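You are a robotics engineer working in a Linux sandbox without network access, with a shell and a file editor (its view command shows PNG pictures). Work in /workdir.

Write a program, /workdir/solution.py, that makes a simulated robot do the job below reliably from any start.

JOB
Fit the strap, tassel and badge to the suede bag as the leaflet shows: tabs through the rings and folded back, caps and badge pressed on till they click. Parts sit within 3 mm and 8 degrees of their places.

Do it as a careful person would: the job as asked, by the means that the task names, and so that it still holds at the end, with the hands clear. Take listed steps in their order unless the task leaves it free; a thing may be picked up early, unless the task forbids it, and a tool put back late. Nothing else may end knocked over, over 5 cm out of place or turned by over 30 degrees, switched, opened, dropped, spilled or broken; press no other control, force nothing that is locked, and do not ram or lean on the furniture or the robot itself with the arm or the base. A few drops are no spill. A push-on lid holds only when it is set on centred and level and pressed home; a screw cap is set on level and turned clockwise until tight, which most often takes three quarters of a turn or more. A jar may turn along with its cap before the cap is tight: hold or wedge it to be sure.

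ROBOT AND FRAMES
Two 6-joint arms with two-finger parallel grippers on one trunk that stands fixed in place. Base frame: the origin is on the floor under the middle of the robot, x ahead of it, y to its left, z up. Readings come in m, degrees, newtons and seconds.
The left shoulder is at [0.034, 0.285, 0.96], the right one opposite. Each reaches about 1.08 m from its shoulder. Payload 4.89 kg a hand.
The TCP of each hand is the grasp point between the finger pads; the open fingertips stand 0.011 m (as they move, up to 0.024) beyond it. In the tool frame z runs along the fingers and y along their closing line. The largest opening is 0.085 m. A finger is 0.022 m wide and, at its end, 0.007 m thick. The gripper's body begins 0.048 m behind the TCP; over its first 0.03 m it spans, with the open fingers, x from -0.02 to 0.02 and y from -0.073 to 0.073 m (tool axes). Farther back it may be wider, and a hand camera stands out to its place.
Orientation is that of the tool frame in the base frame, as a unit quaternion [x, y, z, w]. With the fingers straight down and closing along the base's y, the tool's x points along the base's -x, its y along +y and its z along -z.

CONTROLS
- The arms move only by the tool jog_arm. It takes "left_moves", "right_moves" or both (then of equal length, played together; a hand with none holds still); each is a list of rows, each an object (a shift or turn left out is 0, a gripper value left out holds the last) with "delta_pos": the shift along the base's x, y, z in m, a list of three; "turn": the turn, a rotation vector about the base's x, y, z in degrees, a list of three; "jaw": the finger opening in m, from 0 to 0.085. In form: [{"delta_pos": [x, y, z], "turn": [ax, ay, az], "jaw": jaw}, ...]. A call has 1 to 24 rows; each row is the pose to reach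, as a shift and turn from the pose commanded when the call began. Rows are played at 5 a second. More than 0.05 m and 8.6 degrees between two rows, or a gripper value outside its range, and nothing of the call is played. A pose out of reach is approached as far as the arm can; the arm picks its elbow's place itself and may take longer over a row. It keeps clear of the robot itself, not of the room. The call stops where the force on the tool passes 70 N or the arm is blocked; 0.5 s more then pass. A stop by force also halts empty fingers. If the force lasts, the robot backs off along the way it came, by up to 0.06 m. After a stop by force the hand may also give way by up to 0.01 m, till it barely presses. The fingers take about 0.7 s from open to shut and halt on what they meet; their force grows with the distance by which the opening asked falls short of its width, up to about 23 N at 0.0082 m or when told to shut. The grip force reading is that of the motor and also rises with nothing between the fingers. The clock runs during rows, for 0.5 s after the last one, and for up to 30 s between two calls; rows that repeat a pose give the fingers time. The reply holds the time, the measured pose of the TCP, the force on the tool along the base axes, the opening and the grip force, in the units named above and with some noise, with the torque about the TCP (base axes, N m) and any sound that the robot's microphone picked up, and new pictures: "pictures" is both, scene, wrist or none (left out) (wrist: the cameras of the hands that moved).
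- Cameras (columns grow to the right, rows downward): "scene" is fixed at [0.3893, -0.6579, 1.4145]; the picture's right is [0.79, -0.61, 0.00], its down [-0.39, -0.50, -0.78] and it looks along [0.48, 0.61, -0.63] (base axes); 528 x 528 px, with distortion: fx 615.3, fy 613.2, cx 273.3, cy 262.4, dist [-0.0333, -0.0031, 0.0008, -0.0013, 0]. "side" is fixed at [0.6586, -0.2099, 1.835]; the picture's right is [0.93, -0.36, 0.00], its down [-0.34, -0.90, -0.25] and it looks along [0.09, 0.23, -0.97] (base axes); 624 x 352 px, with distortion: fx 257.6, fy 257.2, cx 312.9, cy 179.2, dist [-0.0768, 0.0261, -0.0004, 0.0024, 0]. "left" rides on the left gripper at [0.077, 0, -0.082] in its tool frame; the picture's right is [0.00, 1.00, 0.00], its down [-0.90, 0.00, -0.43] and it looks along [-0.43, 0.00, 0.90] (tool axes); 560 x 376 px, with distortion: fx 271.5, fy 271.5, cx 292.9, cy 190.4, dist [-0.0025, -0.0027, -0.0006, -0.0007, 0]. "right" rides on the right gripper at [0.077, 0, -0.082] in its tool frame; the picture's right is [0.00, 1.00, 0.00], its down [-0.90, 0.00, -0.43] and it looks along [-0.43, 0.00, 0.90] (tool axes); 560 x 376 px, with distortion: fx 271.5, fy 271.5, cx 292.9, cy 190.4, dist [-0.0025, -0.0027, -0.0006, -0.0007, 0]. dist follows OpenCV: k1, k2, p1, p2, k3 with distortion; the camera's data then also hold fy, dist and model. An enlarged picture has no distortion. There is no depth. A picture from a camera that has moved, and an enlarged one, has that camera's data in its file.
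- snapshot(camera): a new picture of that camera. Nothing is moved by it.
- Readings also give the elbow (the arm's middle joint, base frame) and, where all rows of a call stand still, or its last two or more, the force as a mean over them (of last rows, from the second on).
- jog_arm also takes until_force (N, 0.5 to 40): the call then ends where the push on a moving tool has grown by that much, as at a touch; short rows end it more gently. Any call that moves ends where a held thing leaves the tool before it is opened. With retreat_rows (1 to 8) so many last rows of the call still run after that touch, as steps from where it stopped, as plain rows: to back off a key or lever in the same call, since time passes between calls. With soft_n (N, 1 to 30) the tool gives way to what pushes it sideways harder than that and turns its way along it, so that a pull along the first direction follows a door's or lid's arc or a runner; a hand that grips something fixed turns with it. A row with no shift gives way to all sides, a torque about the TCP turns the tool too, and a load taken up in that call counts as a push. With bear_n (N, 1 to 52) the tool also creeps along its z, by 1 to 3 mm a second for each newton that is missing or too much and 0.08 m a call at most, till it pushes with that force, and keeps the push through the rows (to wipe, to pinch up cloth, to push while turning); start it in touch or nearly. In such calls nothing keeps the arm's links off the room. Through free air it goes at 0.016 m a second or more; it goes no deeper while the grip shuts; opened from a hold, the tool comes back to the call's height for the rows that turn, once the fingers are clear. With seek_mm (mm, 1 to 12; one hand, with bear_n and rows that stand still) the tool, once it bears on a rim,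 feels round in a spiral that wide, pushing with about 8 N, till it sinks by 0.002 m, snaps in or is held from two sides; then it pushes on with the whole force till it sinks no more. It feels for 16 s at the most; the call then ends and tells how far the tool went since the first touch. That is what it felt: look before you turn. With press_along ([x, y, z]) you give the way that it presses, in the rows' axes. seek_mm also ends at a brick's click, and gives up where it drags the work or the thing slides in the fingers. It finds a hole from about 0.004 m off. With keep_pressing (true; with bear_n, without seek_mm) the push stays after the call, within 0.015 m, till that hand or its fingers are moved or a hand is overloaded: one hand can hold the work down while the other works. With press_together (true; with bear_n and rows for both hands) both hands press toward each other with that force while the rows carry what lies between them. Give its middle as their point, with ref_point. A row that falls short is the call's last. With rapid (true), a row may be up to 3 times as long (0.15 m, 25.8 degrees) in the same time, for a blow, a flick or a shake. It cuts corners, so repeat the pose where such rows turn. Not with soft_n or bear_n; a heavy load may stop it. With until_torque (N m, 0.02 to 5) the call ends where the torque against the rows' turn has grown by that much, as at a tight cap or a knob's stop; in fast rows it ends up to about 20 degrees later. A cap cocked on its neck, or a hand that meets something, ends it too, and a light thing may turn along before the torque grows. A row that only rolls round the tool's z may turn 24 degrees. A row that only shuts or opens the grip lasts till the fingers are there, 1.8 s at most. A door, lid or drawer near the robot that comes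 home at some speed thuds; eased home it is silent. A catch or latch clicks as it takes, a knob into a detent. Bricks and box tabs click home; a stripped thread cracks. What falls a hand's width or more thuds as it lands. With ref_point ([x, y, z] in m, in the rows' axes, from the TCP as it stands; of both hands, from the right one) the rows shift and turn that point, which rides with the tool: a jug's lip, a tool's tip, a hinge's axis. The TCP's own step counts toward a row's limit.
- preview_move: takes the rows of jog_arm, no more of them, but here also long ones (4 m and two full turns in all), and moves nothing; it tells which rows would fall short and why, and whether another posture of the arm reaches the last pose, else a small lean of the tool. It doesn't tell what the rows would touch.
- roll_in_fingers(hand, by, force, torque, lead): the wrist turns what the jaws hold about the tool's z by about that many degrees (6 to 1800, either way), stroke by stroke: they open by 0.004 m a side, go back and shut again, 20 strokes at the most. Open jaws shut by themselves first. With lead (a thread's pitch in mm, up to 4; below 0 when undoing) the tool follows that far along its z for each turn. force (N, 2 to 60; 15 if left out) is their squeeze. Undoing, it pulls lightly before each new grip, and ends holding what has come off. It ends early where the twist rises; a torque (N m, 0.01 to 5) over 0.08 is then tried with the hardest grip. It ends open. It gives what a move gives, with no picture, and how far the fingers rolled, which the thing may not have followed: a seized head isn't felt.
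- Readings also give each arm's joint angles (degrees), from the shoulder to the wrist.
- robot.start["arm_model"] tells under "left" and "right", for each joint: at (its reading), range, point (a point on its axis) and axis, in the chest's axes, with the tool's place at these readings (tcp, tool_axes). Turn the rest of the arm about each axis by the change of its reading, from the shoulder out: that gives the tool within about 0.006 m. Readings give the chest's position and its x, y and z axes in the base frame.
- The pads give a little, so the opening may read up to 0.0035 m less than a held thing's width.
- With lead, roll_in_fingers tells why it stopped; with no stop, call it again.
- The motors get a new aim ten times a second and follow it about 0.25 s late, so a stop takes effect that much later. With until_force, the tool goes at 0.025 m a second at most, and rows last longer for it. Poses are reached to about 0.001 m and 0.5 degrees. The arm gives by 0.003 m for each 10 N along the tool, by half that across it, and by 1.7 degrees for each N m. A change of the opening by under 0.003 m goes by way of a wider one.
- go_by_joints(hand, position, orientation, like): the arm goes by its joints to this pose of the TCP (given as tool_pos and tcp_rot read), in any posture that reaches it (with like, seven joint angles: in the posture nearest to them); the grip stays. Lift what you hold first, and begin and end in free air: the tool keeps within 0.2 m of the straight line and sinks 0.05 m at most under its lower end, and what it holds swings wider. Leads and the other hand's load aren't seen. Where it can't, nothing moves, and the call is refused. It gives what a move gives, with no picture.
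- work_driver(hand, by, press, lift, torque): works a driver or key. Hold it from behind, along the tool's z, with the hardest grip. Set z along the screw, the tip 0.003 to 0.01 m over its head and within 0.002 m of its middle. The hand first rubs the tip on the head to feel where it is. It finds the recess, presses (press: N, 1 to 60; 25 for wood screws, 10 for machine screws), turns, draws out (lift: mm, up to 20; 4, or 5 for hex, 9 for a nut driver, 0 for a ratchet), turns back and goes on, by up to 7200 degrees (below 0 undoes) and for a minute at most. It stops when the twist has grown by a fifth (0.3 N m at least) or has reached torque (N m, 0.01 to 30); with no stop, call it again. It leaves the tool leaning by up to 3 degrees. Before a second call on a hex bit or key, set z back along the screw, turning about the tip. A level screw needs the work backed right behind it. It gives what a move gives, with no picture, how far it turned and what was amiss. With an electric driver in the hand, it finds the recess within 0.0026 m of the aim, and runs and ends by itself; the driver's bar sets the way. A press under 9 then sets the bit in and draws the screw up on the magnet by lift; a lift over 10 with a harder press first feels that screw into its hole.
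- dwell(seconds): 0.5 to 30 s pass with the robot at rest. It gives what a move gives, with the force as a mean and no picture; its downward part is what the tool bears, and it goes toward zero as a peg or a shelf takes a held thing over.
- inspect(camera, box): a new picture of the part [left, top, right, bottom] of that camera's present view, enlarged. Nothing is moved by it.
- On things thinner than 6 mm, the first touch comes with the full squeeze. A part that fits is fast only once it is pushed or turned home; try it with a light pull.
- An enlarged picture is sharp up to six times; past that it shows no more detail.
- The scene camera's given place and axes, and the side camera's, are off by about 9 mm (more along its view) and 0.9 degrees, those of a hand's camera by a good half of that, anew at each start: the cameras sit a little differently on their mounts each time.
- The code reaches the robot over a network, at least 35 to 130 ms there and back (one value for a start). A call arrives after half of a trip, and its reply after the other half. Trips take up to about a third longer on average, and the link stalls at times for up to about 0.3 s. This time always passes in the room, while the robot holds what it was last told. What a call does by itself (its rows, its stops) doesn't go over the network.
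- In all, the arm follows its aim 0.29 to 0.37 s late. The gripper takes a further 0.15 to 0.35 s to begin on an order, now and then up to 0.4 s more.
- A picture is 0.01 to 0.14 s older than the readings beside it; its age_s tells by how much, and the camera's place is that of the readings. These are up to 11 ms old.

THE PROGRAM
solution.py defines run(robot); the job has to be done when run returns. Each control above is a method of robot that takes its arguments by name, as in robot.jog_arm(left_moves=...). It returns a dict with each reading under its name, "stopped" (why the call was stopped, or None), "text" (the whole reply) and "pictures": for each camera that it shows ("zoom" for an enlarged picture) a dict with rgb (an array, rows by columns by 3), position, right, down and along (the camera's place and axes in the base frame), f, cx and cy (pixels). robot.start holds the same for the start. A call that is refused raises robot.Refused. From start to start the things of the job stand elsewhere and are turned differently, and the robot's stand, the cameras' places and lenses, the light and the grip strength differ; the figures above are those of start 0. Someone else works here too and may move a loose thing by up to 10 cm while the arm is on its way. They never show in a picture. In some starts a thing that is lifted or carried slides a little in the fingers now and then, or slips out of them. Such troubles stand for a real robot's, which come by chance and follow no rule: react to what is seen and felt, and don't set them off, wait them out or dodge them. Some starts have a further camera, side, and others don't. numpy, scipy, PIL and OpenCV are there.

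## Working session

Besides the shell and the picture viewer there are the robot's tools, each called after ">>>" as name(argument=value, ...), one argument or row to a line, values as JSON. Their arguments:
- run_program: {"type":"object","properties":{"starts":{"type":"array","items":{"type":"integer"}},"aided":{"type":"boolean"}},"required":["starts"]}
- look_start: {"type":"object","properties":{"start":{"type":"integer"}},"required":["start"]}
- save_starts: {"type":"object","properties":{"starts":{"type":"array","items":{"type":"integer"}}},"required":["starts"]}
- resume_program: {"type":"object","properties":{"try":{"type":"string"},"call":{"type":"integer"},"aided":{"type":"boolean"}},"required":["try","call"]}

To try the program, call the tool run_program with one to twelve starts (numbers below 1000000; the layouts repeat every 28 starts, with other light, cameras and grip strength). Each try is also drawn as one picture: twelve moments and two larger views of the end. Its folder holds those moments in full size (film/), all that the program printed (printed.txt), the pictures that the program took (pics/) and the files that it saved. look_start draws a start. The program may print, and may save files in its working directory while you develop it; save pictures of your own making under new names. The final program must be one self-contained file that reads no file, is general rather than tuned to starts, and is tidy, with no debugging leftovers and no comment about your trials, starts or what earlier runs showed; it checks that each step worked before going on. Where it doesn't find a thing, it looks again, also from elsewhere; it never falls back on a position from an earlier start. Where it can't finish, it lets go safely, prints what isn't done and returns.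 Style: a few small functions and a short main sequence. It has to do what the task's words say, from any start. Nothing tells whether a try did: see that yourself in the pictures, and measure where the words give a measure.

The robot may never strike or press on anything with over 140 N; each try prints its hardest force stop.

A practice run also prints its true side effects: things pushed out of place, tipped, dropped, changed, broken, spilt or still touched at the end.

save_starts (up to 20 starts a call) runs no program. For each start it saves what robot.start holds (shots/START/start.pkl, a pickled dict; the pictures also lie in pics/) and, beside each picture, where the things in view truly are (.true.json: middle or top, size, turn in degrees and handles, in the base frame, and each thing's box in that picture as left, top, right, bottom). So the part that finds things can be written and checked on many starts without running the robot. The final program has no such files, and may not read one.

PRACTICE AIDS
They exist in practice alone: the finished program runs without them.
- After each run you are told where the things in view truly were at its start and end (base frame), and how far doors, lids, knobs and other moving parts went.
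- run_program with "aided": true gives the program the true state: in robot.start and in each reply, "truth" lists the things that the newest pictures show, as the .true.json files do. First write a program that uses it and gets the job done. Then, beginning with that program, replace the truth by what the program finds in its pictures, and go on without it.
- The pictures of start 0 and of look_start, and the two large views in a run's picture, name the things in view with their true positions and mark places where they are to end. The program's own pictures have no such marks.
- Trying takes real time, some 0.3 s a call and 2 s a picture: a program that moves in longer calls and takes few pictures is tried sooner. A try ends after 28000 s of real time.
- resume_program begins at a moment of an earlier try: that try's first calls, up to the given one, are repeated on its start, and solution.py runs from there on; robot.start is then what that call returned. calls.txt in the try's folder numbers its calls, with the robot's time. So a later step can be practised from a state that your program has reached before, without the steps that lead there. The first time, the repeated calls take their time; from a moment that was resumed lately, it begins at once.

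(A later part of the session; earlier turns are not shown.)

>>> run_program(
  starts=[1,4,7,8,9],
  aided=true,
)

```text
start 1: the program ran to its end; ended at 405 s after 242 calls; force stops 0; side effects: none; picture: runs/015_start1/film.png
truly, at the start (base frame, m): tan suede bag middle [0.767, 0.021, 0.775], turned -81.0 degrees; red tassel middle [0.626, -0.216, 0.751], turned 21.0 degrees; strap ring middle [0.677, 0.345, 0.745], turned -179.0 degrees; strap ring middle [0.763, 0.272, 0.745], turned -153.0 degrees; rivet cap middle [0.698, -0.246, 0.754], turned -86.0 degrees; rivet cap middle [0.907, -0.324, 0.745], turned 97.0 degrees; rivet cap middle [0.891, -0.215, 0.747], turned 163.0 degrees; rivet cap middle [0.725, -0.418, 0.754], turned -171.0 degrees; rivet cap middle [0.814, -0.251, 0.754], turned -20.0 degrees; brass badge middle [0.78, -0.37, 0.761], turned -90.0 degrees; rivet board middle [0.768, -0.32, 0.749], turned -90.0 degrees; middle leather tab middle [0.791, 0.024, 0.821], turned to 0.0 degrees (shut 90.0, open 0.0); left leather tab middle [0.824, 0.12, 0.831], turned to -0.0 degrees (shut 90.0, open 0.0); looped shoulder strap middle [0.761, 0.226, 0.757], its own corners [[0.665, 0.329, 0.745], [0.781, 0.264, 0.746], [0.76, 0.253, 0.746], [0.689, 0.329, 0.745]], 75% lying open; right leather tab middle [0.85, -0.058, 0.831], turned to -0.0 degrees (shut 90.0, open 0.0)
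truly, at the end (base frame, m): tan suede bag middle [0.766, -0.011, 0.775], turned -1.0 degrees; red tassel middle [0.626, -0.216, 0.751], turned 21.0 degrees; strap ring middle [0.783, 0.54, 0.746], turned 1.0 degrees; strap ring middle [0.866, 0.079, 0.801], turned -30.0 degrees; rivet cap middle [0.698, -0.246, 0.754], turned -86.0 degrees; rivet cap middle [0.907, -0.324, 0.745], turned 97.0 degrees; rivet cap middle [0.891, -0.215, 0.747], turned 163.0 degrees; rivet cap middle [0.725, -0.418, 0.754], turned -171.0 degrees; rivet cap middle [0.814, -0.251, 0.754], turned -20.0 degrees; brass badge middle [0.78, -0.37, 0.761], turned -90.0 degrees
truly, parts that move: middle leather tab turns from 90 (shut) to 0 (open) degrees: 0 at the start, -0.9 to 1 on the way, -0.7 at the end; left leather tab turns from 90 (shut) to 0 (open) degrees: -0 at the start, -0 to 0.4 on the way, 0.4 at the end; right leather tab turns from 90 (shut) to 0 (open) degrees: -0 at the start, -0.1 to 54.8 on the way, 47.7 at the end
[62 t115] hang the strap: the strap is twisted
[109 t186] hang the strap: the strap is twisted
[152 t258] hang the strap: the strap is twisted
[197 t331] hang the strap: the strap is twisted
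[239 t398] hang the strap: the strap is twisted
[242 t405] Not done: hang the strap; fold the right-hand tab; fold the 
[242 t405] real 371 pics 89

start 4: the program ran to its end; ended at 659 s after 403 calls; force stops 0; side effects: none; picture: runs/015_start4/film.png
truly, at the start (base frame, m): tan suede bag middle [0.774, 0.112, 0.775], turned 1.0 degrees; red tassel middle [0.747, -0.113, 0.747], turned -133.0 degrees; strap ring middle [0.811, 0.607, 0.745], turned 141.0 degrees; strap ring middle [0.663, 0.403, 0.756], turned 120.0 degrees; rivet cap middle [0.997, -0.236, 0.745], turned -175.0 degrees; rivet cap middle [0.925, -0.173, 0.745], turned 19.0 degrees; rivet cap middle [0.961, -0.252, 0.745], turned 80.0 degrees; rivet cap middle [0.756, -0.386, 0.745], turned -146.0 degrees; rivet cap middle [0.911, -0.059, 0.745], turned 171.0 degrees; brass badge middle [0.805, -0.318, 0.761], turned -91.0 degrees; left leather tab middle [0.683, 0.181, 0.831], turned to 0.0 degrees (shut 90.0, open 0.0); middle leather tab middle [0.773, 0.136, 0.821], turned to -0.0 degrees (shut 90.0, open 0.0); right leather tab middle [0.863, 0.184, 0.831], turned to 0.0 degrees (shut 90.0, open 0.0); looped shoulder strap middle [0.767, 0.452, 0.754], its own corners [[0.792, 0.602, 0.745], [0.67, 0.416, 0.743], [0.668, 0.42, 0.766], [0.811, 0.587, 0.746]], 67% lying open
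truly, at the end (base frame, m): tan suede bag middle [0.752, 0.108, 0.775], turned 2.0 degrees; red tassel middle [0.747, -0.113, 0.747], turned -133.0 degrees; strap ring middle [0.837, 0.207, 0.8], turned 10.0 degrees; strap ring middle [0.81, 0.488, 0.746], turned 20.0 degrees; rivet cap middle [0.997, -0.236, 0.745], turned -175.0 degrees; rivet cap middle [0.925, -0.173, 0.745], turned 19.0 degrees; rivet cap middle [0.961, -0.252, 0.745], turned 80.0 degrees; rivet cap middle [0.756, -0.386, 0.745], turned -146.0 degrees; rivet cap middle [0.911, -0.059, 0.745], turned 171.0 degrees; brass badge middle [0.805, -0.318, 0.761], turned -91.0 degrees; left leather tab middle [0.659, 0.176, 0.831], turned to -0.1 degrees (shut 90.0, open 0.0); middle leather tab middle [0.751, 0.133, 0.821], turned to 0.0 degrees (shut 90.0, open 0.0)
truly, parts that move: left leather tab turns from 90 (shut) to 0 (open) degrees: 0 at the start, -0.1 to 0 on the way, -0.1 at the end; middle leather tab turns from 90 (shut) to 0 (open) degrees: -0 at the start, -0.6 to 0.1 on the way, 0 at the end; right leather tab turns from 90 (shut) to 0 (open) degrees: 0 at the start, -25 to 50.9 on the way, 50.9 at the end
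[66 t121] hang the strap: the strap is twisted
[120 t199] hang the strap: the strap ring slipped out of the fingers
[179 t295] hang the strap: the strap ring is not on its tab
[328 t534] hang the strap: the strap ring will not lie face up
[400 t652] hang the strap: the strap is twisted
[403 t659] Not done: hang the strap; fold the right-hand tab; fold the 
[403 t659] real 699 pics 137

start 7: the program ran to its end; ended at 277 s after 177 calls; force stops 0; side effects: none; picture: runs/015_start7/film.png
truly, at the start (base frame, m): tan suede bag middle [0.9, -0.088, 0.775], turned 94.0 degrees; red tassel middle [0.671, -0.134, 0.747], turned -161.0 degrees; strap ring middle [0.686, 0.378, 0.745], turned 9.0 degrees; strap ring middle [0.764, 0.318, 0.745], turned 122.0 degrees; rivet cap middle [0.744, -0.247, 0.745], turned -30.0 degrees; rivet cap middle [0.97, -0.278, 0.745], turned 150.0 degrees; rivet cap middle [0.745, -0.145, 0.745], turned 176.0 degrees; rivet cap middle [0.998, -0.4, 0.745], turned 59.0 degrees; rivet cap middle [0.851, -0.369, 0.754], turned 97.0 degrees; brass badge middle [0.798, -0.465, 0.761], turned -99.0 degrees; looped shoulder strap middle [0.643, 0.303, 0.766], its own corners [[0.695, 0.395, 0.745], [0.757, 0.3, 0.745], [0.744, 0.32, 0.745], [0.672, 0.392, 0.745]], 100% lying open; right leather tab middle [0.823, -0.003, 0.831], turned to 0.0 degrees (shut 90.0, open 0.0); left leather tab middle [0.837, -0.183, 0.831], turned to 0.0 degrees (shut 90.0, open 0.0); rivet board middle [0.795, -0.414, 0.749], turned -99.0 degrees; middle leather tab middle [0.876, -0.089, 0.821], turned to -0.0 degrees (shut 90.0, open 0.0)
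truly, at the end (base frame, m): tan suede bag middle [0.779, 0.042, 0.775], turned -9.0 degrees; red tassel middle [0.671, -0.134, 0.747], turned -161.0 degrees; strap ring middle [0.705, 0.152, 0.801], turned -9.0 degrees; strap ring middle [0.883, 0.123, 0.801], turned -10.0 degrees; rivet cap middle [0.744, -0.247, 0.745], turned -30.0 degrees; rivet cap middle [0.97, -0.278, 0.745], turned 150.0 degrees; rivet cap middle [0.745, -0.145, 0.745], turned 176.0 degrees; rivet cap middle [0.998, -0.4, 0.745], turned 59.0 degrees; rivet cap middle [0.851, -0.369, 0.754], turned 97.0 degrees; brass badge middle [0.798, -0.465, 0.761], turned -99.0 degrees
truly, parts that move: right leather tab turns from 90 (shut) to 0 (open) degrees: 0 at the start, 0 to 90 on the way, 89.9 at the end; left leather tab turns from 90 (shut) to 0 (open) degrees: 0 at the start, 0 to 90 on the way, 90 at the end; middle leather tab turns from 90 (shut) to 0 (open) degrees: -0 at the start, -0.6 to 0.3 on the way, 0.3 at the end
[177 t277] Not done: press on the cap 1 of the right-hand tab; press on
[177 t277] real 251 pics 40

start 8: the program ran to its end; ended at 412 s after 243 calls; force stops 0; side effects: none; picture: runs/015_start8/film.png
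truly, at the start (base frame, m): tan suede bag middle [0.851, 0.073, 0.775], turned 178.0 degrees; red tassel middle [0.652, -0.214, 0.756], turned 108.0 degrees; strap ring middle [0.75, 0.505, 0.745], turned 159.0 degrees; strap ring middle [0.661, 0.3, 0.745], turned -166.0 degrees; rivet cap middle [0.894, -0.103, 0.745], turned -77.0 degrees; rivet cap middle [0.923, -0.151, 0.745], turned -171.0 degrees; rivet cap middle [0.852, -0.171, 0.754], turned 109.0 degrees; rivet cap middle [0.881, -0.357, 0.745], turned -46.0 degrees; rivet cap middle [0.695, -0.285, 0.754], turned -67.0 degrees; brass badge middle [0.756, -0.234, 0.761], turned -82.0 degrees; looped shoulder strap middle [0.691, 0.293, 0.76], its own corners [[0.733, 0.494, 0.745], [0.677, 0.288, 0.746], [0.653, 0.282, 0.746], [0.755, 0.485, 0.745]], 79% lying open; rivet board middle [0.737, -0.186, 0.749], turned -82.0 degrees; right leather tab middle [0.758, 0.006, 0.831], turned to -0.0 degrees (shut 90.0, open 0.0); middle leather tab middle [0.85, 0.049, 0.821], turned to 0.0 degrees (shut 90.0, open 0.0)
truly, at the end (base frame, m): tan suede bag middle [0.778, 0.097, 0.775], turned -15.0 degrees; red tassel middle [0.652, -0.214, 0.756], turned 108.0 degrees; strap ring middle [0.889, 0.167, 0.8], turned -17.0 degrees; strap ring middle [0.805, 0.625, 0.746], turned 48.0 degrees; rivet cap middle [0.894, -0.103, 0.745], turned -77.0 degrees; rivet cap middle [0.923, -0.151, 0.745], turned -171.0 degrees; rivet cap middle [0.852, -0.171, 0.754], turned 109.0 degrees; rivet cap middle [0.881, -0.357, 0.745], turned -46.0 degrees; rivet cap middle [0.695, -0.285, 0.754], turned -67.0 degrees; brass badge middle [0.756, -0.234, 0.761], turned -82.0 degrees; left leather tab middle [0.709,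 0.188, 0.831], turned to 0.3 degrees (shut 90.0, open 0.0)
truly, parts that move: right leather tab turns from 90 (shut) to 0 (open) degrees: -0 at the start, -0 to 55.9 on the way, 47.7 at the end; middle leather tab turns from 90 (shut) to 0 (open) degrees: 0 at the start, -15.1 to 0 on the way, -14.9 at the end; left leather tab turns from 90 (shut) to 0 (open) degrees: -0 at the start, -0 to 0.3 on the way, 0.3 at the end
[50 t102] hang the strap: the bag is not where it was
[97 t181] hang the strap: the strap is twisted
[147 t259] hang the strap: the strap is twisted
[193 t331] hang the strap: the strap is twisted
[240 t405] hang the strap: the strap is twisted
[243 t412] Not done: hang the strap; fold the right-hand tab; fold the 
[243 t412] real 400 pics 82

start 9: the program ran to its end; ended at 244 s after 137 calls; force stops 0; side effects: none; picture: runs/015_start9/film.png
truly, at the start (base frame, m): tan suede bag middle [0.858, -0.072, 0.775], turned -151.0 degrees; red tassel middle [0.723, -0.536, 0.756], turned -112.0 degrees; strap ring middle [0.649, 0.312, 0.746], turned -73.0 degrees; strap ring middle [0.676, 0.252, 0.745], turned 84.0 degrees; rivet cap middle [0.683, -0.422, 0.754], turned -62.0 degrees; rivet cap middle [0.852, -0.368, 0.754], turned -175.0 degrees; rivet cap middle [0.967, -0.335, 0.745], turned 140.0 degrees; rivet cap middle [0.694, -0.303, 0.745], turned 96.0 degrees; rivet cap middle [0.822, -0.299, 0.745], turned -156.0 degrees; brass badge middle [0.825, -0.489, 0.761], turned -81.0 degrees; right leather tab middle [0.813, -0.177, 0.831], turned to 0.0 degrees (shut 90.0, open 0.0); rivet board middle [0.805, -0.441, 0.749], turned -81.0 degrees; looped shoulder strap middle [0.594, 0.273, 0.657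], its own corners [[0.637, 0.296, 0.746], [0.659, 0.241, 0.745], [0.661, 0.265, 0.746], [0.63, 0.318, 0.746]], 55% lying open; middle leather tab middle [0.87, -0.093, 0.821], turned to -0.0 degrees (shut 90.0, open 0.0)
truly, at the end (base frame, m): tan suede bag middle [0.789, -0.021, 0.775], turned 0.0 degrees; red tassel middle [0.723, -0.536, 0.756], turned -112.0 degrees; strap ring middle [0.699, 0.074, 0.8], turned 5.0 degrees; strap ring middle [0.881, 0.073, 0.8], turned -9.0 degrees; rivet cap middle [0.683, -0.422, 0.754], turned -62.0 degrees; rivet cap middle [0.852, -0.368, 0.754], turned -175.0 degrees; rivet cap middle [0.967, -0.335, 0.745], turned 140.0 degrees; rivet cap middle [0.694, -0.303, 0.745], turned 96.0 degrees; rivet cap middle [0.822, -0.299, 0.745], turned -156.0 degrees; brass badge middle [0.825, -0.489, 0.761], turned -81.0 degrees
truly, parts that move: right leather tab turns from 90 (shut) to 0 (open) degrees: 0 at the start, -0.5 to 43 on the way, -0.5 at the end; middle leather tab turns from 90 (shut) to 0 (open) degrees: -0 at the start, -0.4 to 3.7 on the way, 0.6 at the end; left leather tab turns from 90 (shut) to 0 (open) degrees: 0 at the start, 0 to 50.3 on the way, 50.2 at the end
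[98 t186] fold the right-hand tab: the strap ring is no longer where it was
[107 t199] fold the right-hand tab: the strap ring is no longer where it was
[116 t211] fold the right-hand tab: the strap ring is no longer where it was
[125 t224] fold the right-hand tab: the strap ring is no longer where it was
[134 t237] fold the right-hand tab: the strap ring is no longer where it was
[137 t244] Not done: fold the right-hand tab; fold the left-hand tab; c
[137 t244] real 195 pics 48
```

```bash
cd /workdir && ls && wc -l src/*.py dev/*.py && cat src/a_motion.py src/b_shapes.py src/c_things.py
```

```text
bak
build.sh
dev
pics
runs
shots
solution.py
src
src_old
start0
v
   266 src/a_motion.py
    69 src/b_shapes.py
   149 src/c_things.py
   190 src/d_vision.py
   160 src/e_bench.py
   238 src/f_finding.py
   194 src/g_handling.py
    86 src/h_layout.py
   172 src/i_steps.py
    47 dev/ba0.py
    58 dev/ba1.py
    50 dev/ba2.py
    65 dev/base0.py
    20 dev/closeups.py
    15 dev/data.py
    29 dev/devtools.py
    19 dev/e1.py
    23 dev/e2.py
    40 dev/e3.py
    81 dev/e4.py
    51 dev/e5.py
    35 dev/e6.py
    35 dev/e7.py
    48 dev/e8.py
    17 dev/ed.py
    14 dev/mont.py
    32 dev/off.py
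    24 dev/rv.py
    13 dev/tab.py
   101 dev/trace.py
     1 dev/x.py
  2342 total
"""Fits the strap, the tassel and the badge to the suede bag, in the order of the leaflet."""
import itertools
from collections import namedtuple

import cv2
import numpy as np
from scipy import ndimage
from scipy.optimize import least_squares
from scipy.spatial.transform import Rotation


class Setback(Exception):
    """A step did not work out."""


# ---------------------------------------------------------------- frames

UP = np.array([0.0, 0.0, 1.0])


def shift(x=0.0, y=0.0, z=0.0):
    offset = np.stack(np.broadcast_arrays(x, y, z), -1)
    pose = np.tile(np.eye(4), (*offset.shape[:-1], 1, 1))
    pose[..., :3, 3] = offset
    return pose


def turn(x=0.0, y=0.0, z=0.0):
    """The pose of a rotation vector, in degrees."""
    vector = np.radians(np.stack(np.broadcast_arrays(x, y, z), -1))
    pose = np.tile(np.eye(4), (vector.size // 3, 1, 1))
    pose[:, :3, :3] = Rotation.from_rotvec(vector.reshape(-1, 3)).as_matrix()
    return pose.reshape(*vector.shape[:-1], 4, 4)


def inverse(pose):
    return np.linalg.inv(pose)


def every(*choices):
    """All products of one pose out of each choice."""
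    poses = np.eye(4)[None]
    for choice in choices:
        poses = (poses[:, None] @ np.reshape(choice, (-1, 4, 4))).reshape(-1, 4, 4)
    return poses


def carry(pose, points):
    """Points given in the frame of a pose, or of each of many poses."""
    origin = pose[:3, 3] if pose.ndim == 2 else pose[:, None, :3, 3]
    return np.asarray(points, float) @ np.swapaxes(pose[..., :3, :3], -1, -2) + origin


def turn_between(start, goal):
    """The rotation vector from one pose to another, in degrees about the base's axes."""
    return Rotation.from_matrix(goal[..., :3, :3] @ start[:3, :3].T).as_rotvec(degrees=True)


def gap(one, other):
    return np.linalg.norm((one - other)[..., :3, 3], axis=-1)


def angle(one, other):
    return np.linalg.norm(turn_between(one, other), axis=-1)


def bearing(vector):
    return np.degrees(np.arctan2(vector[..., 1], vector[..., 0]))


def heading(pose):
    return bearing(pose[..., 1]) - 90


def tilt(pose):
    return np.degrees(np.arccos(np.clip(pose[..., 2, 2], -1, 1)))


def wrapped(degrees):
    return (degrees + 180) % 360 - 180


def unit(vector):
    return vector / (np.linalg.norm(vector, axis=-1, keepdims=True) + 1e-12)


def raised(pose, by):
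    return shift(z=by) @ pose


def at_height(pose, z):
    return raised(pose, z - pose[..., 2, 3])


def pointing(yaw, lean=0.0):
    """Fingers down, the camera behind them as seen along yaw, the tips swung ahead by lean."""
    return turn(z=yaw) @ turn(y=180 - np.asarray(lean))


def grid(xs, ys, zs):
    return np.array(list(itertools.product(*map(np.atleast_1d, (xs, ys, zs)))), float)


# ---------------------------------------------------------------- the robot

ARM_BASE = np.array([0.06, 0.42, 0.96])
ARM_SPAN, WRIST_OFFSET, WRIST_LINK, HAND_LENGTH = 0.811, 0.134, 0.1, 0.242
ROLL_LIMIT, WIDEST = 172, 0.085
ROW_SHIFT, ROW_TURN, MOST_ROWS = 0.046, 8.2, 24
MOUNT = shift(0.077, 0, -0.082) @ turn(y=-25.47) @ turn(z=90)


def tip_length(width):
    """How far the fingertips stand beyond the TCP at an opening."""
    return np.interp(width, [0, 0.02, 0.045, 0.065, WIDEST], [0.0242, 0.024, 0.0217, 0.0175, 0.011])


def finger_sections(width, margin=0.0):
    """Rings of points round each finger, from its tip to the palm, in the tool's frame."""
    tip, inner = tip_length(width), width / 2
    sections = [(tip + margin, 0.011, inner, inner + 0.007), (tip - 0.003, 0.011, inner, inner + 0.0075),
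                (tip - 0.014, 0.011, inner, inner + 0.013), (tip - 0.039, 0.011, inner, inner + 0.02),
                (tip - 0.043, 0.018, inner, inner + 0.028), (-0.05, 0.02, 0.012, max(inner + 0.031, 0.066))]
    finger = np.array([grid(np.linspace(-1, 1, 4) * (half + margin), [near - margin, far + margin], z)
                       for z, half, near, far in sections])
    return finger, finger * (1, -1, 1)


def hand_hull(*widths):
    """Points on the outside of a hand and its camera, with the fingers at each of the openings."""
    fingers = [finger for width in widths for finger in finger_sections(width)]
    halfway = [(finger[1:-1] + finger[2:]) / 2 for finger in fingers]
    body = carry(turn(z=np.arange(0, 360, 30)), [(0.045, 0, -0.08), (0.07, 0, -0.13), (0.07, 0, -0.25)])
    camera = carry(MOUNT, grid([-0.023, 0, 0.023], [-0.023, 0, 0.023], [0.003, -0.023]))
    return np.vstack([points.reshape(-1, 3) for points in (*fingers, *halfway, body, camera)])


def camera_pose(picture):
    pose = shift(*picture["position"])
    pose[:3, :3] = Rotation.from_matrix(np.transpose([picture[key] for key in ("right", "down", "along")])).as_matrix()
    return pose


class Body:
    """The robot's controls and its two hands."""

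    def __init__(self, robot):
        self.robot = robot
        self.left, self.right = Hand(self, "left", 1), Hand(self, "right", -1)
        self.hands = (self.left, self.right)

    def call(self, name, **arguments):
        try:
            reply = getattr(self.robot, name)(**arguments)
        except self.robot.Refused as refusal:
            raise Setback(f"{name} was refused: {refusal}") from refusal
        for hand in self.hands:
            if hand.side + "_tool_pos" in reply:
                hand.read(reply)
        return reply

    def play(self, routes, jaw=None, **options):
        """Plays a list of poses for each hand, together; returns the last reply."""
        count = max(map(len, routes.values()))
        origin = {hand: hand.pose for hand in routes}
        for first in range(0, count, MOST_ROWS):
            moves = {}
            for hand, poses in routes.items():
                part = [poses[min(i, len(poses) - 1)] for i in range(first, min(count, first + MOST_ROWS))]
                moves[hand.side + "_moves"] = [
                    {"delta_pos": (pose - origin[hand])[:3, 3].tolist(),
                     "turn": turn_between(origin[hand], pose).tolist(),
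                     **({} if jaw is None else {"jaw": float(jaw)})} for pose in part]
                origin[hand] = part[-1]
            reply = self.call("jog_arm", **moves, **options)
            if reply["stopped"]:
                break
        return reply


class Hand:
    """One arm with its gripper and its camera."""

    def __init__(self, body, side, sign):
        self.body, self.side, self.sign = body, side, sign
        self.base = ARM_BASE * (1, sign, 1)
        self.rest = shift(0.6, 0.36 * sign, 1.17) @ pointing(0, 10)
        self.read(body.robot.start)
        self.lens = body.robot.start["pictures"][side]
        self.offset = shift(*(self.pose - camera_pose(self.lens) @ inverse(MOUNT))[:3, 3])
        self.mount, self.cast = MOUNT, np.zeros(2)
        self.load = None

    def read(self, reply):
        self.pose = shift(*reply[self.side + "_tool_pos"])
        self.pose[:3, :3] = Rotation.from_quat(reply[self.side + "_tcp_rot"]).as_matrix()
        self.width = reply[self.side + "_width"]

    def wrist(self, position, along):
        """The forearm's end as seen from the arm's base, the elbow's axis and the way of the wrist's link."""
        middle = position - HAND_LENGTH * along - self.base
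        x, y = middle[..., 0], middle[..., 1]
        swing = np.arctan2(y, x) + self.sign * np.arcsin(np.minimum(1.0, WRIST_OFFSET / np.hypot(x, y)))
        across = np.stack([-np.sin(swing), np.cos(swing), 0 * swing], -1)
        link = unit(np.cross(along, across))
        return middle - WRIST_LINK * link + self.sign * WRIST_OFFSET * across, across, link

    def roll(self, pose):
        link = self.wrist(pose[..., :3, 3], pose[..., :3, 2])[2]
        return np.degrees(np.arctan2(np.sum(link * pose[..., :3, 1], -1), -np.sum(link * pose[..., :3, 0], -1)))

    def rolled(self, position, along, roll):
        """The tool's pose at a position, with the fingers along a direction and the wrist so rolled."""
        link = self.wrist(position, along)[2]
        pose = shift(*position.T)
        pose[..., :3, :3] = np.stack([-link, np.cross(link, along), along], -1)
        return pose @ turn(z=roll)

    def spare_reach(self, pose):
        return ARM_SPAN - np.linalg.norm(self.wrist(pose[..., :3, 3], pose[..., :3, 2])[0], axis=-1)

    def reaches(self, pose, spare=0.006):
        """Whether the arm can take a pose with its forearm well above the table."""
        forearm_end, across, _ = self.wrist(pose[..., :3, 3], pose[..., :3, 2])
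        return ((self.spare_reach(pose) > spare) & (np.abs(self.roll(pose)) < ROLL_LIMIT)
                & (np.abs(np.sum(across * pose[..., :3, 2], -1)) < 0.85) & (forearm_end[..., 2] > -0.13))

    def between(self, start, goal, count):
        """Poses on the straight way, with the wrist rolling the way round that its joint allows."""
        position, along = (np.linspace(start[:3, i], goal[:3, i], count + 1) for i in (3, 2))
        return self.rolled(position, unit(along), np.linspace(self.roll(start), self.roll(goal), count + 1))

    def route(self, *poses, step=ROW_SHIFT):
        """Poses a row apart along the way through the given ones."""
        rows = []
        for start, goal in zip([self.pose, *poses], poses):
            coarse = self.between(start, goal, 5)
            sweep = 5 * max(angle(*pair) for pair in zip(coarse, coarse[1:]))
            rows.extend(self.between(start, goal, int(max(gap(start, goal) / step, sweep / ROW_TURN)) + 1)[1:])
        return rows

    def move(self, *poses, step=ROW_SHIFT, **options):
        return self.body.play({self: self.route(*poses, step=step)}, **options)

    def ease(self, goal, within, **options):
        """Moves slowly to a pose nearby, and makes up for what the arm misses it by."""
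        for _ in range(4):
            if self.move(goal, goal, step=0.006, **options)["stopped"] or gap(self.pose, goal) < within:
                break

    def set_jaw(self, jaw):
        return self.body.call("jog_arm", **{self.side + "_moves": [{"jaw": float(jaw)}]})

    def look(self, point=None, span=0.0):
        """The camera's whole view, or an enlarged one that spans a length round a point."""
        size = np.array(self.lens["rgb"].shape[1::-1])
        middle = half = size / 2
        if point is not None:
            local = carry(inverse(self.pose @ self.mount), point)
            scale = self.lens["f"] / max(local[2], 0.01)
            half = half * np.clip(scale * span / size[1], 1 / 6, 1)
            middle = np.clip(scale * local[:2] + (self.lens["cx"], self.lens["cy"]), half, size - half)
        box = [round(value) for value in (*(middle - half), *(middle + half))]
        view = View(self, self.body.call("inspect", camera=self.side, box=box)["pictures"]["zoom"])
        self.pose = view.tool
        return view


# ---------------------------------------------------------------- outlines

# An outline is a table of samples: place (3), direction (3), outward direction (3), the radius of
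# the rounding, and the least and most that the outward direction may face the eye for it to show.

def line(start, end, outward=(0, 0, 0), radius=0.0, facing=(-1, 1), pitch=0.003):
    start, end = np.array(start, float), np.array(end, float)
    count = max(1, round(np.linalg.norm(end - start) / pitch + 0.01))
    places = start + np.outer((np.arange(count) + 0.5) / count, end - start)
    rest = [*unit(end - start), *unit(np.array(outward, float)), radius, *facing]
    return np.hstack([places, np.tile(rest, (count, 1))])


def wire(points, radius, pitch=0.003):
    """Both flanks of a round wire."""
    return np.vstack([line(*ends[::way], radius=radius, pitch=pitch)
                      for ends in zip(points, points[1:]) for way in (1, -1)])


def block(low, high, rounding=0.0, pitch=0.003):
    """A box: a sharp one shows every edge in sight, a rounded one only its silhouette."""
    middle, half = np.add(low, high) / 2, np.abs(np.subtract(high, low)) / 2 - rounding
    edges = []
    for axis, first, second in itertools.product(range(3), (-1, 1), (-1, 1)):
        along, outward = np.roll([1, 0, 0], axis), np.roll([0, first, second], axis)
        edges.append(line(middle + half * (outward - along), middle + half * (outward + along), outward,
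                          rounding, (-0.71, 0.71 if rounding else 1), pitch))
    return np.vstack(edges)


def hoop(radius, z, slope=90.0, facing=(0.2, 1), count=24):
    """A circle about the z axis, on a surface whose normal rises by slope."""
    around = (np.arange(count) + 0.5) * 2 * np.pi / count
    spoke = np.column_stack([np.cos(around), np.sin(around), np.zeros(count)])
    outward = np.cos(np.radians(slope)) * spoke + np.sin(np.radians(slope)) * UP
    return np.hstack([radius * spoke + z * UP, np.cross(UP, spoke), outward, np.tile([0, *facing], (count, 1))])


def placed(pose, outline):
    turned = [outline[:, i:i + 3] @ pose[:3, :3].T for i in (3, 6)]
    return np.hstack([carry(pose, outline[:, :3]), *turned, outline[:, 9:]])


def has(points, face=(0, 0, 0), wanted=1):
    """Points that should show a colour; given a face, only to an eye in front of it."""
    return np.hstack([points[:, :3], np.tile([*face, 0.4 * np.linalg.norm(face), wanted], (len(points), 1))])


def lacks(points, face=(0, 0, 0)):
    return has(points, face, wanted=0)


class Shape:
    """The look of a thing: its outline, and groups of points that have or lack a colour."""

    def __init__(self, *outlines, probes):
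        self.outline = table = np.vstack(outlines).astype(np.float32)
        self.place, self.along, self.outward = table[:, 0:3], table[:, 3:6], table[:, 6:9]
        self.radius, self.least, self.most = table[:, 9:].T
        self.probes = [(colour, np.vstack(points)) for colour, *points in probes]

    def rim(self, eyes):
        """For each eye, in the shape's frame: the points of the outline and which of them show."""
        normal = unit(np.cross(self.along, self.place - eyes[:, None].astype(np.float32)))
        facing = -np.sum(np.cross(normal, self.along) * self.outward, -1)
        normal *= np.where(np.sum(normal * self.outward, -1) < 0, -1, 1)[..., None]
        return self.place + self.radius[:, None] * normal, (facing >= self.least) & (facing <= self.most)


# ---------------------------------------------------------------- the things of the job

TABLE = 0.74
BOARD_TOP, RAIL_TOP, BAG_TOP = TABLE + 0.009, TABLE + 0.018, TABLE + 0.056
STUD_TOP = 0.0135


class Tab:
    """A tab of the bag. In the frame of its root it folds toward -y, and its part lies toward +y."""

    def __init__(self, name, root, length, studs):
        self.name, self.root, self.length = name, root, length
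        self.studs = [at_height(root @ shift(y=-distance), 0) for distance in studs]
        base = block((-0.0123, -0.0125, -0.0067), (0.0123, 0.0005 - length, -0.0015))
        stud = np.vstack([hoop(0.0016, STUD_TOP - 0.0012, 45, (-0.7, 1), 12), wire([(0, 0, 0.009), (0, 0, 0.012)], 0.00165, 0.001)])
        self.base = np.vstack([placed(root, base), *(placed(pose, stud) for pose in self.studs)])
        blade = block((-0.0122, -0.00135, 0), (0.0122, 0.00135, length))
        holes = [placed(shift(z=distance + 0.001) @ turn(x=side), hoop(0.0032, 0.00135, facing=(0.4, 1), count=12))
                 for distance in studs for side in (90, -90)]
        self.shape = Shape(blade[blade[:, 2] > 0.001], *holes,
                           probes=[("leather", has(grid([-0.008, 0.008], 0, np.linspace(0.3, 0.9, 5) * length)))])

    def blade(self, fold):
        return self.root @ turn(x=fold)


# A hold: a frame whose y is the closing line, the width across it, and the points where the pads should bear.
Hold = namedtuple("Hold", "frame width contact")
# A kind of loose part: its look, points that enclose it, the colour it is spotted by and where that is on it,
# its poses on level ground, its holds, and the turns that leave it as it was.
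Part = namedtuple("Part", "name shape hull colour heart rests holds twins")


class Seat:
    """The place of a part on the bag."""

    def __init__(self, name, part, pose, tab=None):
        self.name, self.part, self.pose, self.tab = name, part, pose, tab


def d_ring(bar, upto):
    arc = [(0.01685 * np.cos(a), bar + 0.0112 + 0.0167 * np.sin(a), 0) for a in np.radians(np.arange(0, upto + 1, 10))]
    side = np.array([(0.01685, bar + 0.002, 0), *arc])
    return np.vstack([wire(points, 0.0016) for points in (side, side * (-1, 1, 1), [(-0.015, bar, 0), (0.015, bar, 0)])])


def bag_shape(*more):
    piping = [[(-0.105, y, -0.004), (0.105, y, -0.004)] for y in (0.1032, -0.1093)]
    piping += [[(side * 0.1397, -0.07, -0.004), (side * 0.152, 0.08, -0.004)] for side in (1, -1)]
    band = [line((-0.105, y, 0.0006), (0.105, y, 0.0006), pitch=0.004) for y in (-0.0647, -0.0901)]
    band += [line((side * 0.1199, -0.066, 0.0006), (side * 0.1177, -0.08, 0.0006)) for side in (1, -1)]
    plate = placed(PLATE, block((-0.0161, -0.0061, 0.0003), (0.0161, 0.0061, 0.0035)))
    return Shape(*(wire(ends, 0.00155, 0.007) for ends in piping), *band, plate, *(tab.base for tab in TABS), *more,
                 probes=[("suede", has(grid([-0.125, -0.05, -0.03, 0.03, 0.05, 0.125], np.linspace(-0.05, 0.085, 5), 0))),
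                         ("leather", has(grid(np.linspace(-0.1, 0.1, 9), -0.078, 0)), has(grid([-0.09, 0.09], 0.043, 0.005)))])


def cap_shape():
    profile = [(0.007, 0, 0.002), (0.0055, 0, 0.0034), (0.003, 0, 0.0046), (0, 0, 0.005)]
    ribs = np.vstack([line(low, high, np.cross((0, 1, 0), np.subtract(high, low)), facing=(-0.1, 0.1), pitch=0.0015)
                      for low, high in zip(profile, profile[1:])])
    return Shape(hoop(0.00697, -0.005, -45, (-0.71, 1), 36), hoop(0.007, 0.002, 22, (-0.38, 1), 36),
                 hoop(0.0022, -0.005, -90, count=20), wire([(0, 0, -0.0045), (0, 0, 0.0015)], 0.007, 0.0012),
                 *(placed(turn(z=around), ribs) for around in range(0, 360, 30)),
                 probes=[("chrome", has(grid([-0.003, 0, 0.003], [-0.003, 0, 0.003], 0))), ("chrome", lacks(hoop(0.012, 0)))])


def lettering(z):
    """The straight strokes of the word on the badge."""
    stems = [((x + side, -0.0015, z), (x + side, 0.002, z)) for x in (-0.0074, -0.0036, -0.0016, 0.00375, 0.0094)
             for side in (-0.00045, 0.00045)]
    bars = [((x, y + side, z), (x + 0.003, y + side, z)) for x in (-0.001, 0.01) for y in (-0.0023, 0, 0.0023)
            for side in (-0.0004, 0.0004)]
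    return np.vstack([line(*ends, UP, facing=(0.3, 1), pitch=0.0018) for ends in stems + bars])


def patch(length, low, high):
    return grid(np.linspace(-length / 2, length / 2, 5), 0, np.linspace(low, high, 6))


FAR_TAB = Tab("right-hand tab", shift(0.09, 0.075, 0.007), 0.0564, (0.021, 0.043))
NEAR_TAB = Tab("left-hand tab", shift(-0.09, 0.075, 0.007), 0.0564, (0.021, 0.043))
MIDDLE_TAB = Tab("middle tab", shift(0, 0.029, 0.007) @ turn(z=180), 0.0372, (0.024,))
STRAP_TABS, TABS = (FAR_TAB, NEAR_TAB), (FAR_TAB, NEAR_TAB, MIDDLE_TAB)
PLATE = shift(0.0749, -0.0369, 0)
BAG = bag_shape()
BAG_CORNERS = np.array([(side * x, y, 0) for side in (1, -1) for x, y in
                        ((0.11, -0.111), (0.139, -0.092), (0.156, 0.092), (0.135, 0.12))])

RAILS = [((-0.075, y - 0.007, 0), (0.075, y + 0.007, RAIL_TOP - BOARD_TOP)) for y in (0.011, 0.0812)]
BOARD = Shape(block((-0.1, -0.1197, -0.009), (0.1, 0.1197, 0), 0.0005, 0.008), *(block(*rail, pitch=0.008) for rail in RAILS),
              probes=[("wood", has(grid(np.linspace(-0.085, 0.085, 5), np.linspace(-0.105, 0.105, 6), 0))),
                      ("wood", lacks(grid([-0.115, 0.115], [-0.08, 0, 0.08], -0.009)),
                       lacks(grid([-0.07, 0, 0.07], [-0.135, 0.135], -0.009)))])

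RIVET = (0, 0.0128, 0)
RING = Part(
    "strap ring",
    Shape(d_ring(-0.032, 40), block((-0.0118, -0.0088, -0.0048), (0.0118, 0.033, 0.0048), 0.002),
          placed(shift(*RIVET), hoop(0.0036, 0.0066, facing=(-0.05, 1), count=16)),
          probes=[("leather", has(grid([-0.009, 0.009], [-0.006, 0.003, 0.022, 0.03], 0))),
                  ("leather", lacks(grid([-0.008, 0, 0.008], [-0.016, -0.026], 0))),
                  ("leather", lacks(hoop(0.0015, 0.0066)[::3, :3] + RIVET, UP), has(hoop(0.0015, -0.005)[::3, :3] + RIVET, -UP))]),
    hull=np.vstack([grid([-0.0184, 0.0184], [-0.033, -0.02], 0), grid([-0.012, 0.012], [-0.008, 0.033], [-0.005, 0.005])]),
    colour="leather", heart=shift(y=0.012),
    rests=shift(z=[0.005, 0.005, 0.016, 0.016]) @ turn(y=[0, 180, 90, -90]),
    holds=[Hold(shift(y=0.015) @ turn(z=90), 0.024, patch(0.016, -0.003, 0.004)),
           Hold(shift(y=0.02) @ turn(y=90) @ turn(z=90), 0.011, patch(0.016, -0.005, 0.005))],
    twins=shift())

TASSEL = Part(
    "tassel",
    Shape(d_ring(-0.042, 70), *(wire([(0, start, 0), (0, end, 0)], radius) for start, end, radius in
                                ((-0.015, -0.005, 0.00485), (0.002, 0.011, 0.0079), (0.013, 0.04, 0.0084))),
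          placed(turn(x=-90), np.vstack([hoop(0.0079, 0.011, 0), hoop(0.0084, 0.0431, 0)])),
          probes=[("red", has(grid([-0.003, 0.003], [-0.01, 0.018, 0.025, 0.032, 0.039], 0))),
                  ("red", lacks(grid([-0.003, 0.003], [-0.03, 0.006], 0)))]),
    hull=np.vstack([grid([-0.0184, 0.0184], [-0.043, -0.03], 0), grid([-0.007, 0.007], [0, 0.043], [-0.007, 0.007])]),
    colour="red", heart=shift(y=0.027),
    rests=shift(z=[0.007, 0.012, 0.012]) @ turn(y=[0, 35, -35]),
    holds=[Hold(shift(y=0.014) @ turn(y=roll) @ turn(z=90), 0.0155, patch(0.016, -0.003, 0.003)) for roll in (0, 20, -20)],
    twins=shift())

BADGE = Part(
    "badge",
    Shape(block((-0.0189, -0.009, -0.0035), (0.0189, 0.009, 0.0038), 0.0012), lettering(0.0038),
          probes=[("brass", has(grid(np.linspace(-0.015, 0.015, 5), [-0.005, 0.005], 0.002)))]),
    hull=grid([-0.019, 0.019], [-0.009, 0.009], [-0.0035, 0.0035]),
    colour="brass", heart=shift(),
    rests=shift(z=[0.0035, 0.0035, 0.009, 0.009]) @ turn(x=[0, 180, 90, -90]),
    holds=[Hold(shift(), 0.018, patch(0.016, -0.002, 0.003)), Hold(turn(z=90), 0.038, patch(0.008, -0.002, 0.002))],
    twins=shift())

CAP = Part(
    "cap", cap_shape(),
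    hull=np.vstack([hoop(radius, z, count=12)[:, :3] for radius, z in ((0.007, -0.005), (0.007, 0.002), (0.002, 0.005))]),
    colour="chrome", heart=shift(),
    rests=shift(z=[0.005, 0.005, 0.007]) @ turn(y=[0, 180, 86]),
    holds=[*(Hold(shift(z=-0.001) @ turn(z=around), 0.0136, patch(0.003, -0.003, 0.003)) for around in range(0, 180, 15)),
           Hold(turn(x=90), 0.01, patch(0.003, -0.002, 0.002))],
    twins=turn(z=np.arange(0, 360, 10)))

RING_SEATS = [Seat(f"strap ring on the {tab.name}", RING, tab.root @ shift(0, 0.0262, -0.002), tab) for tab in STRAP_TABS]
TASSEL_SEAT = Seat("tassel", TASSEL, MIDDLE_TAB.root @ shift(0, 0.036, 0), MIDDLE_TAB)
CAP_SEATS = [Seat(f"cap {number} of the {tab.name}", CAP, raised(stud, 0.014))
             for tab in TABS for number, stud in enumerate(tab.studs, 1)]
BADGE_SEAT = Seat("badge", BADGE, raised(PLATE, 0.0045))
```

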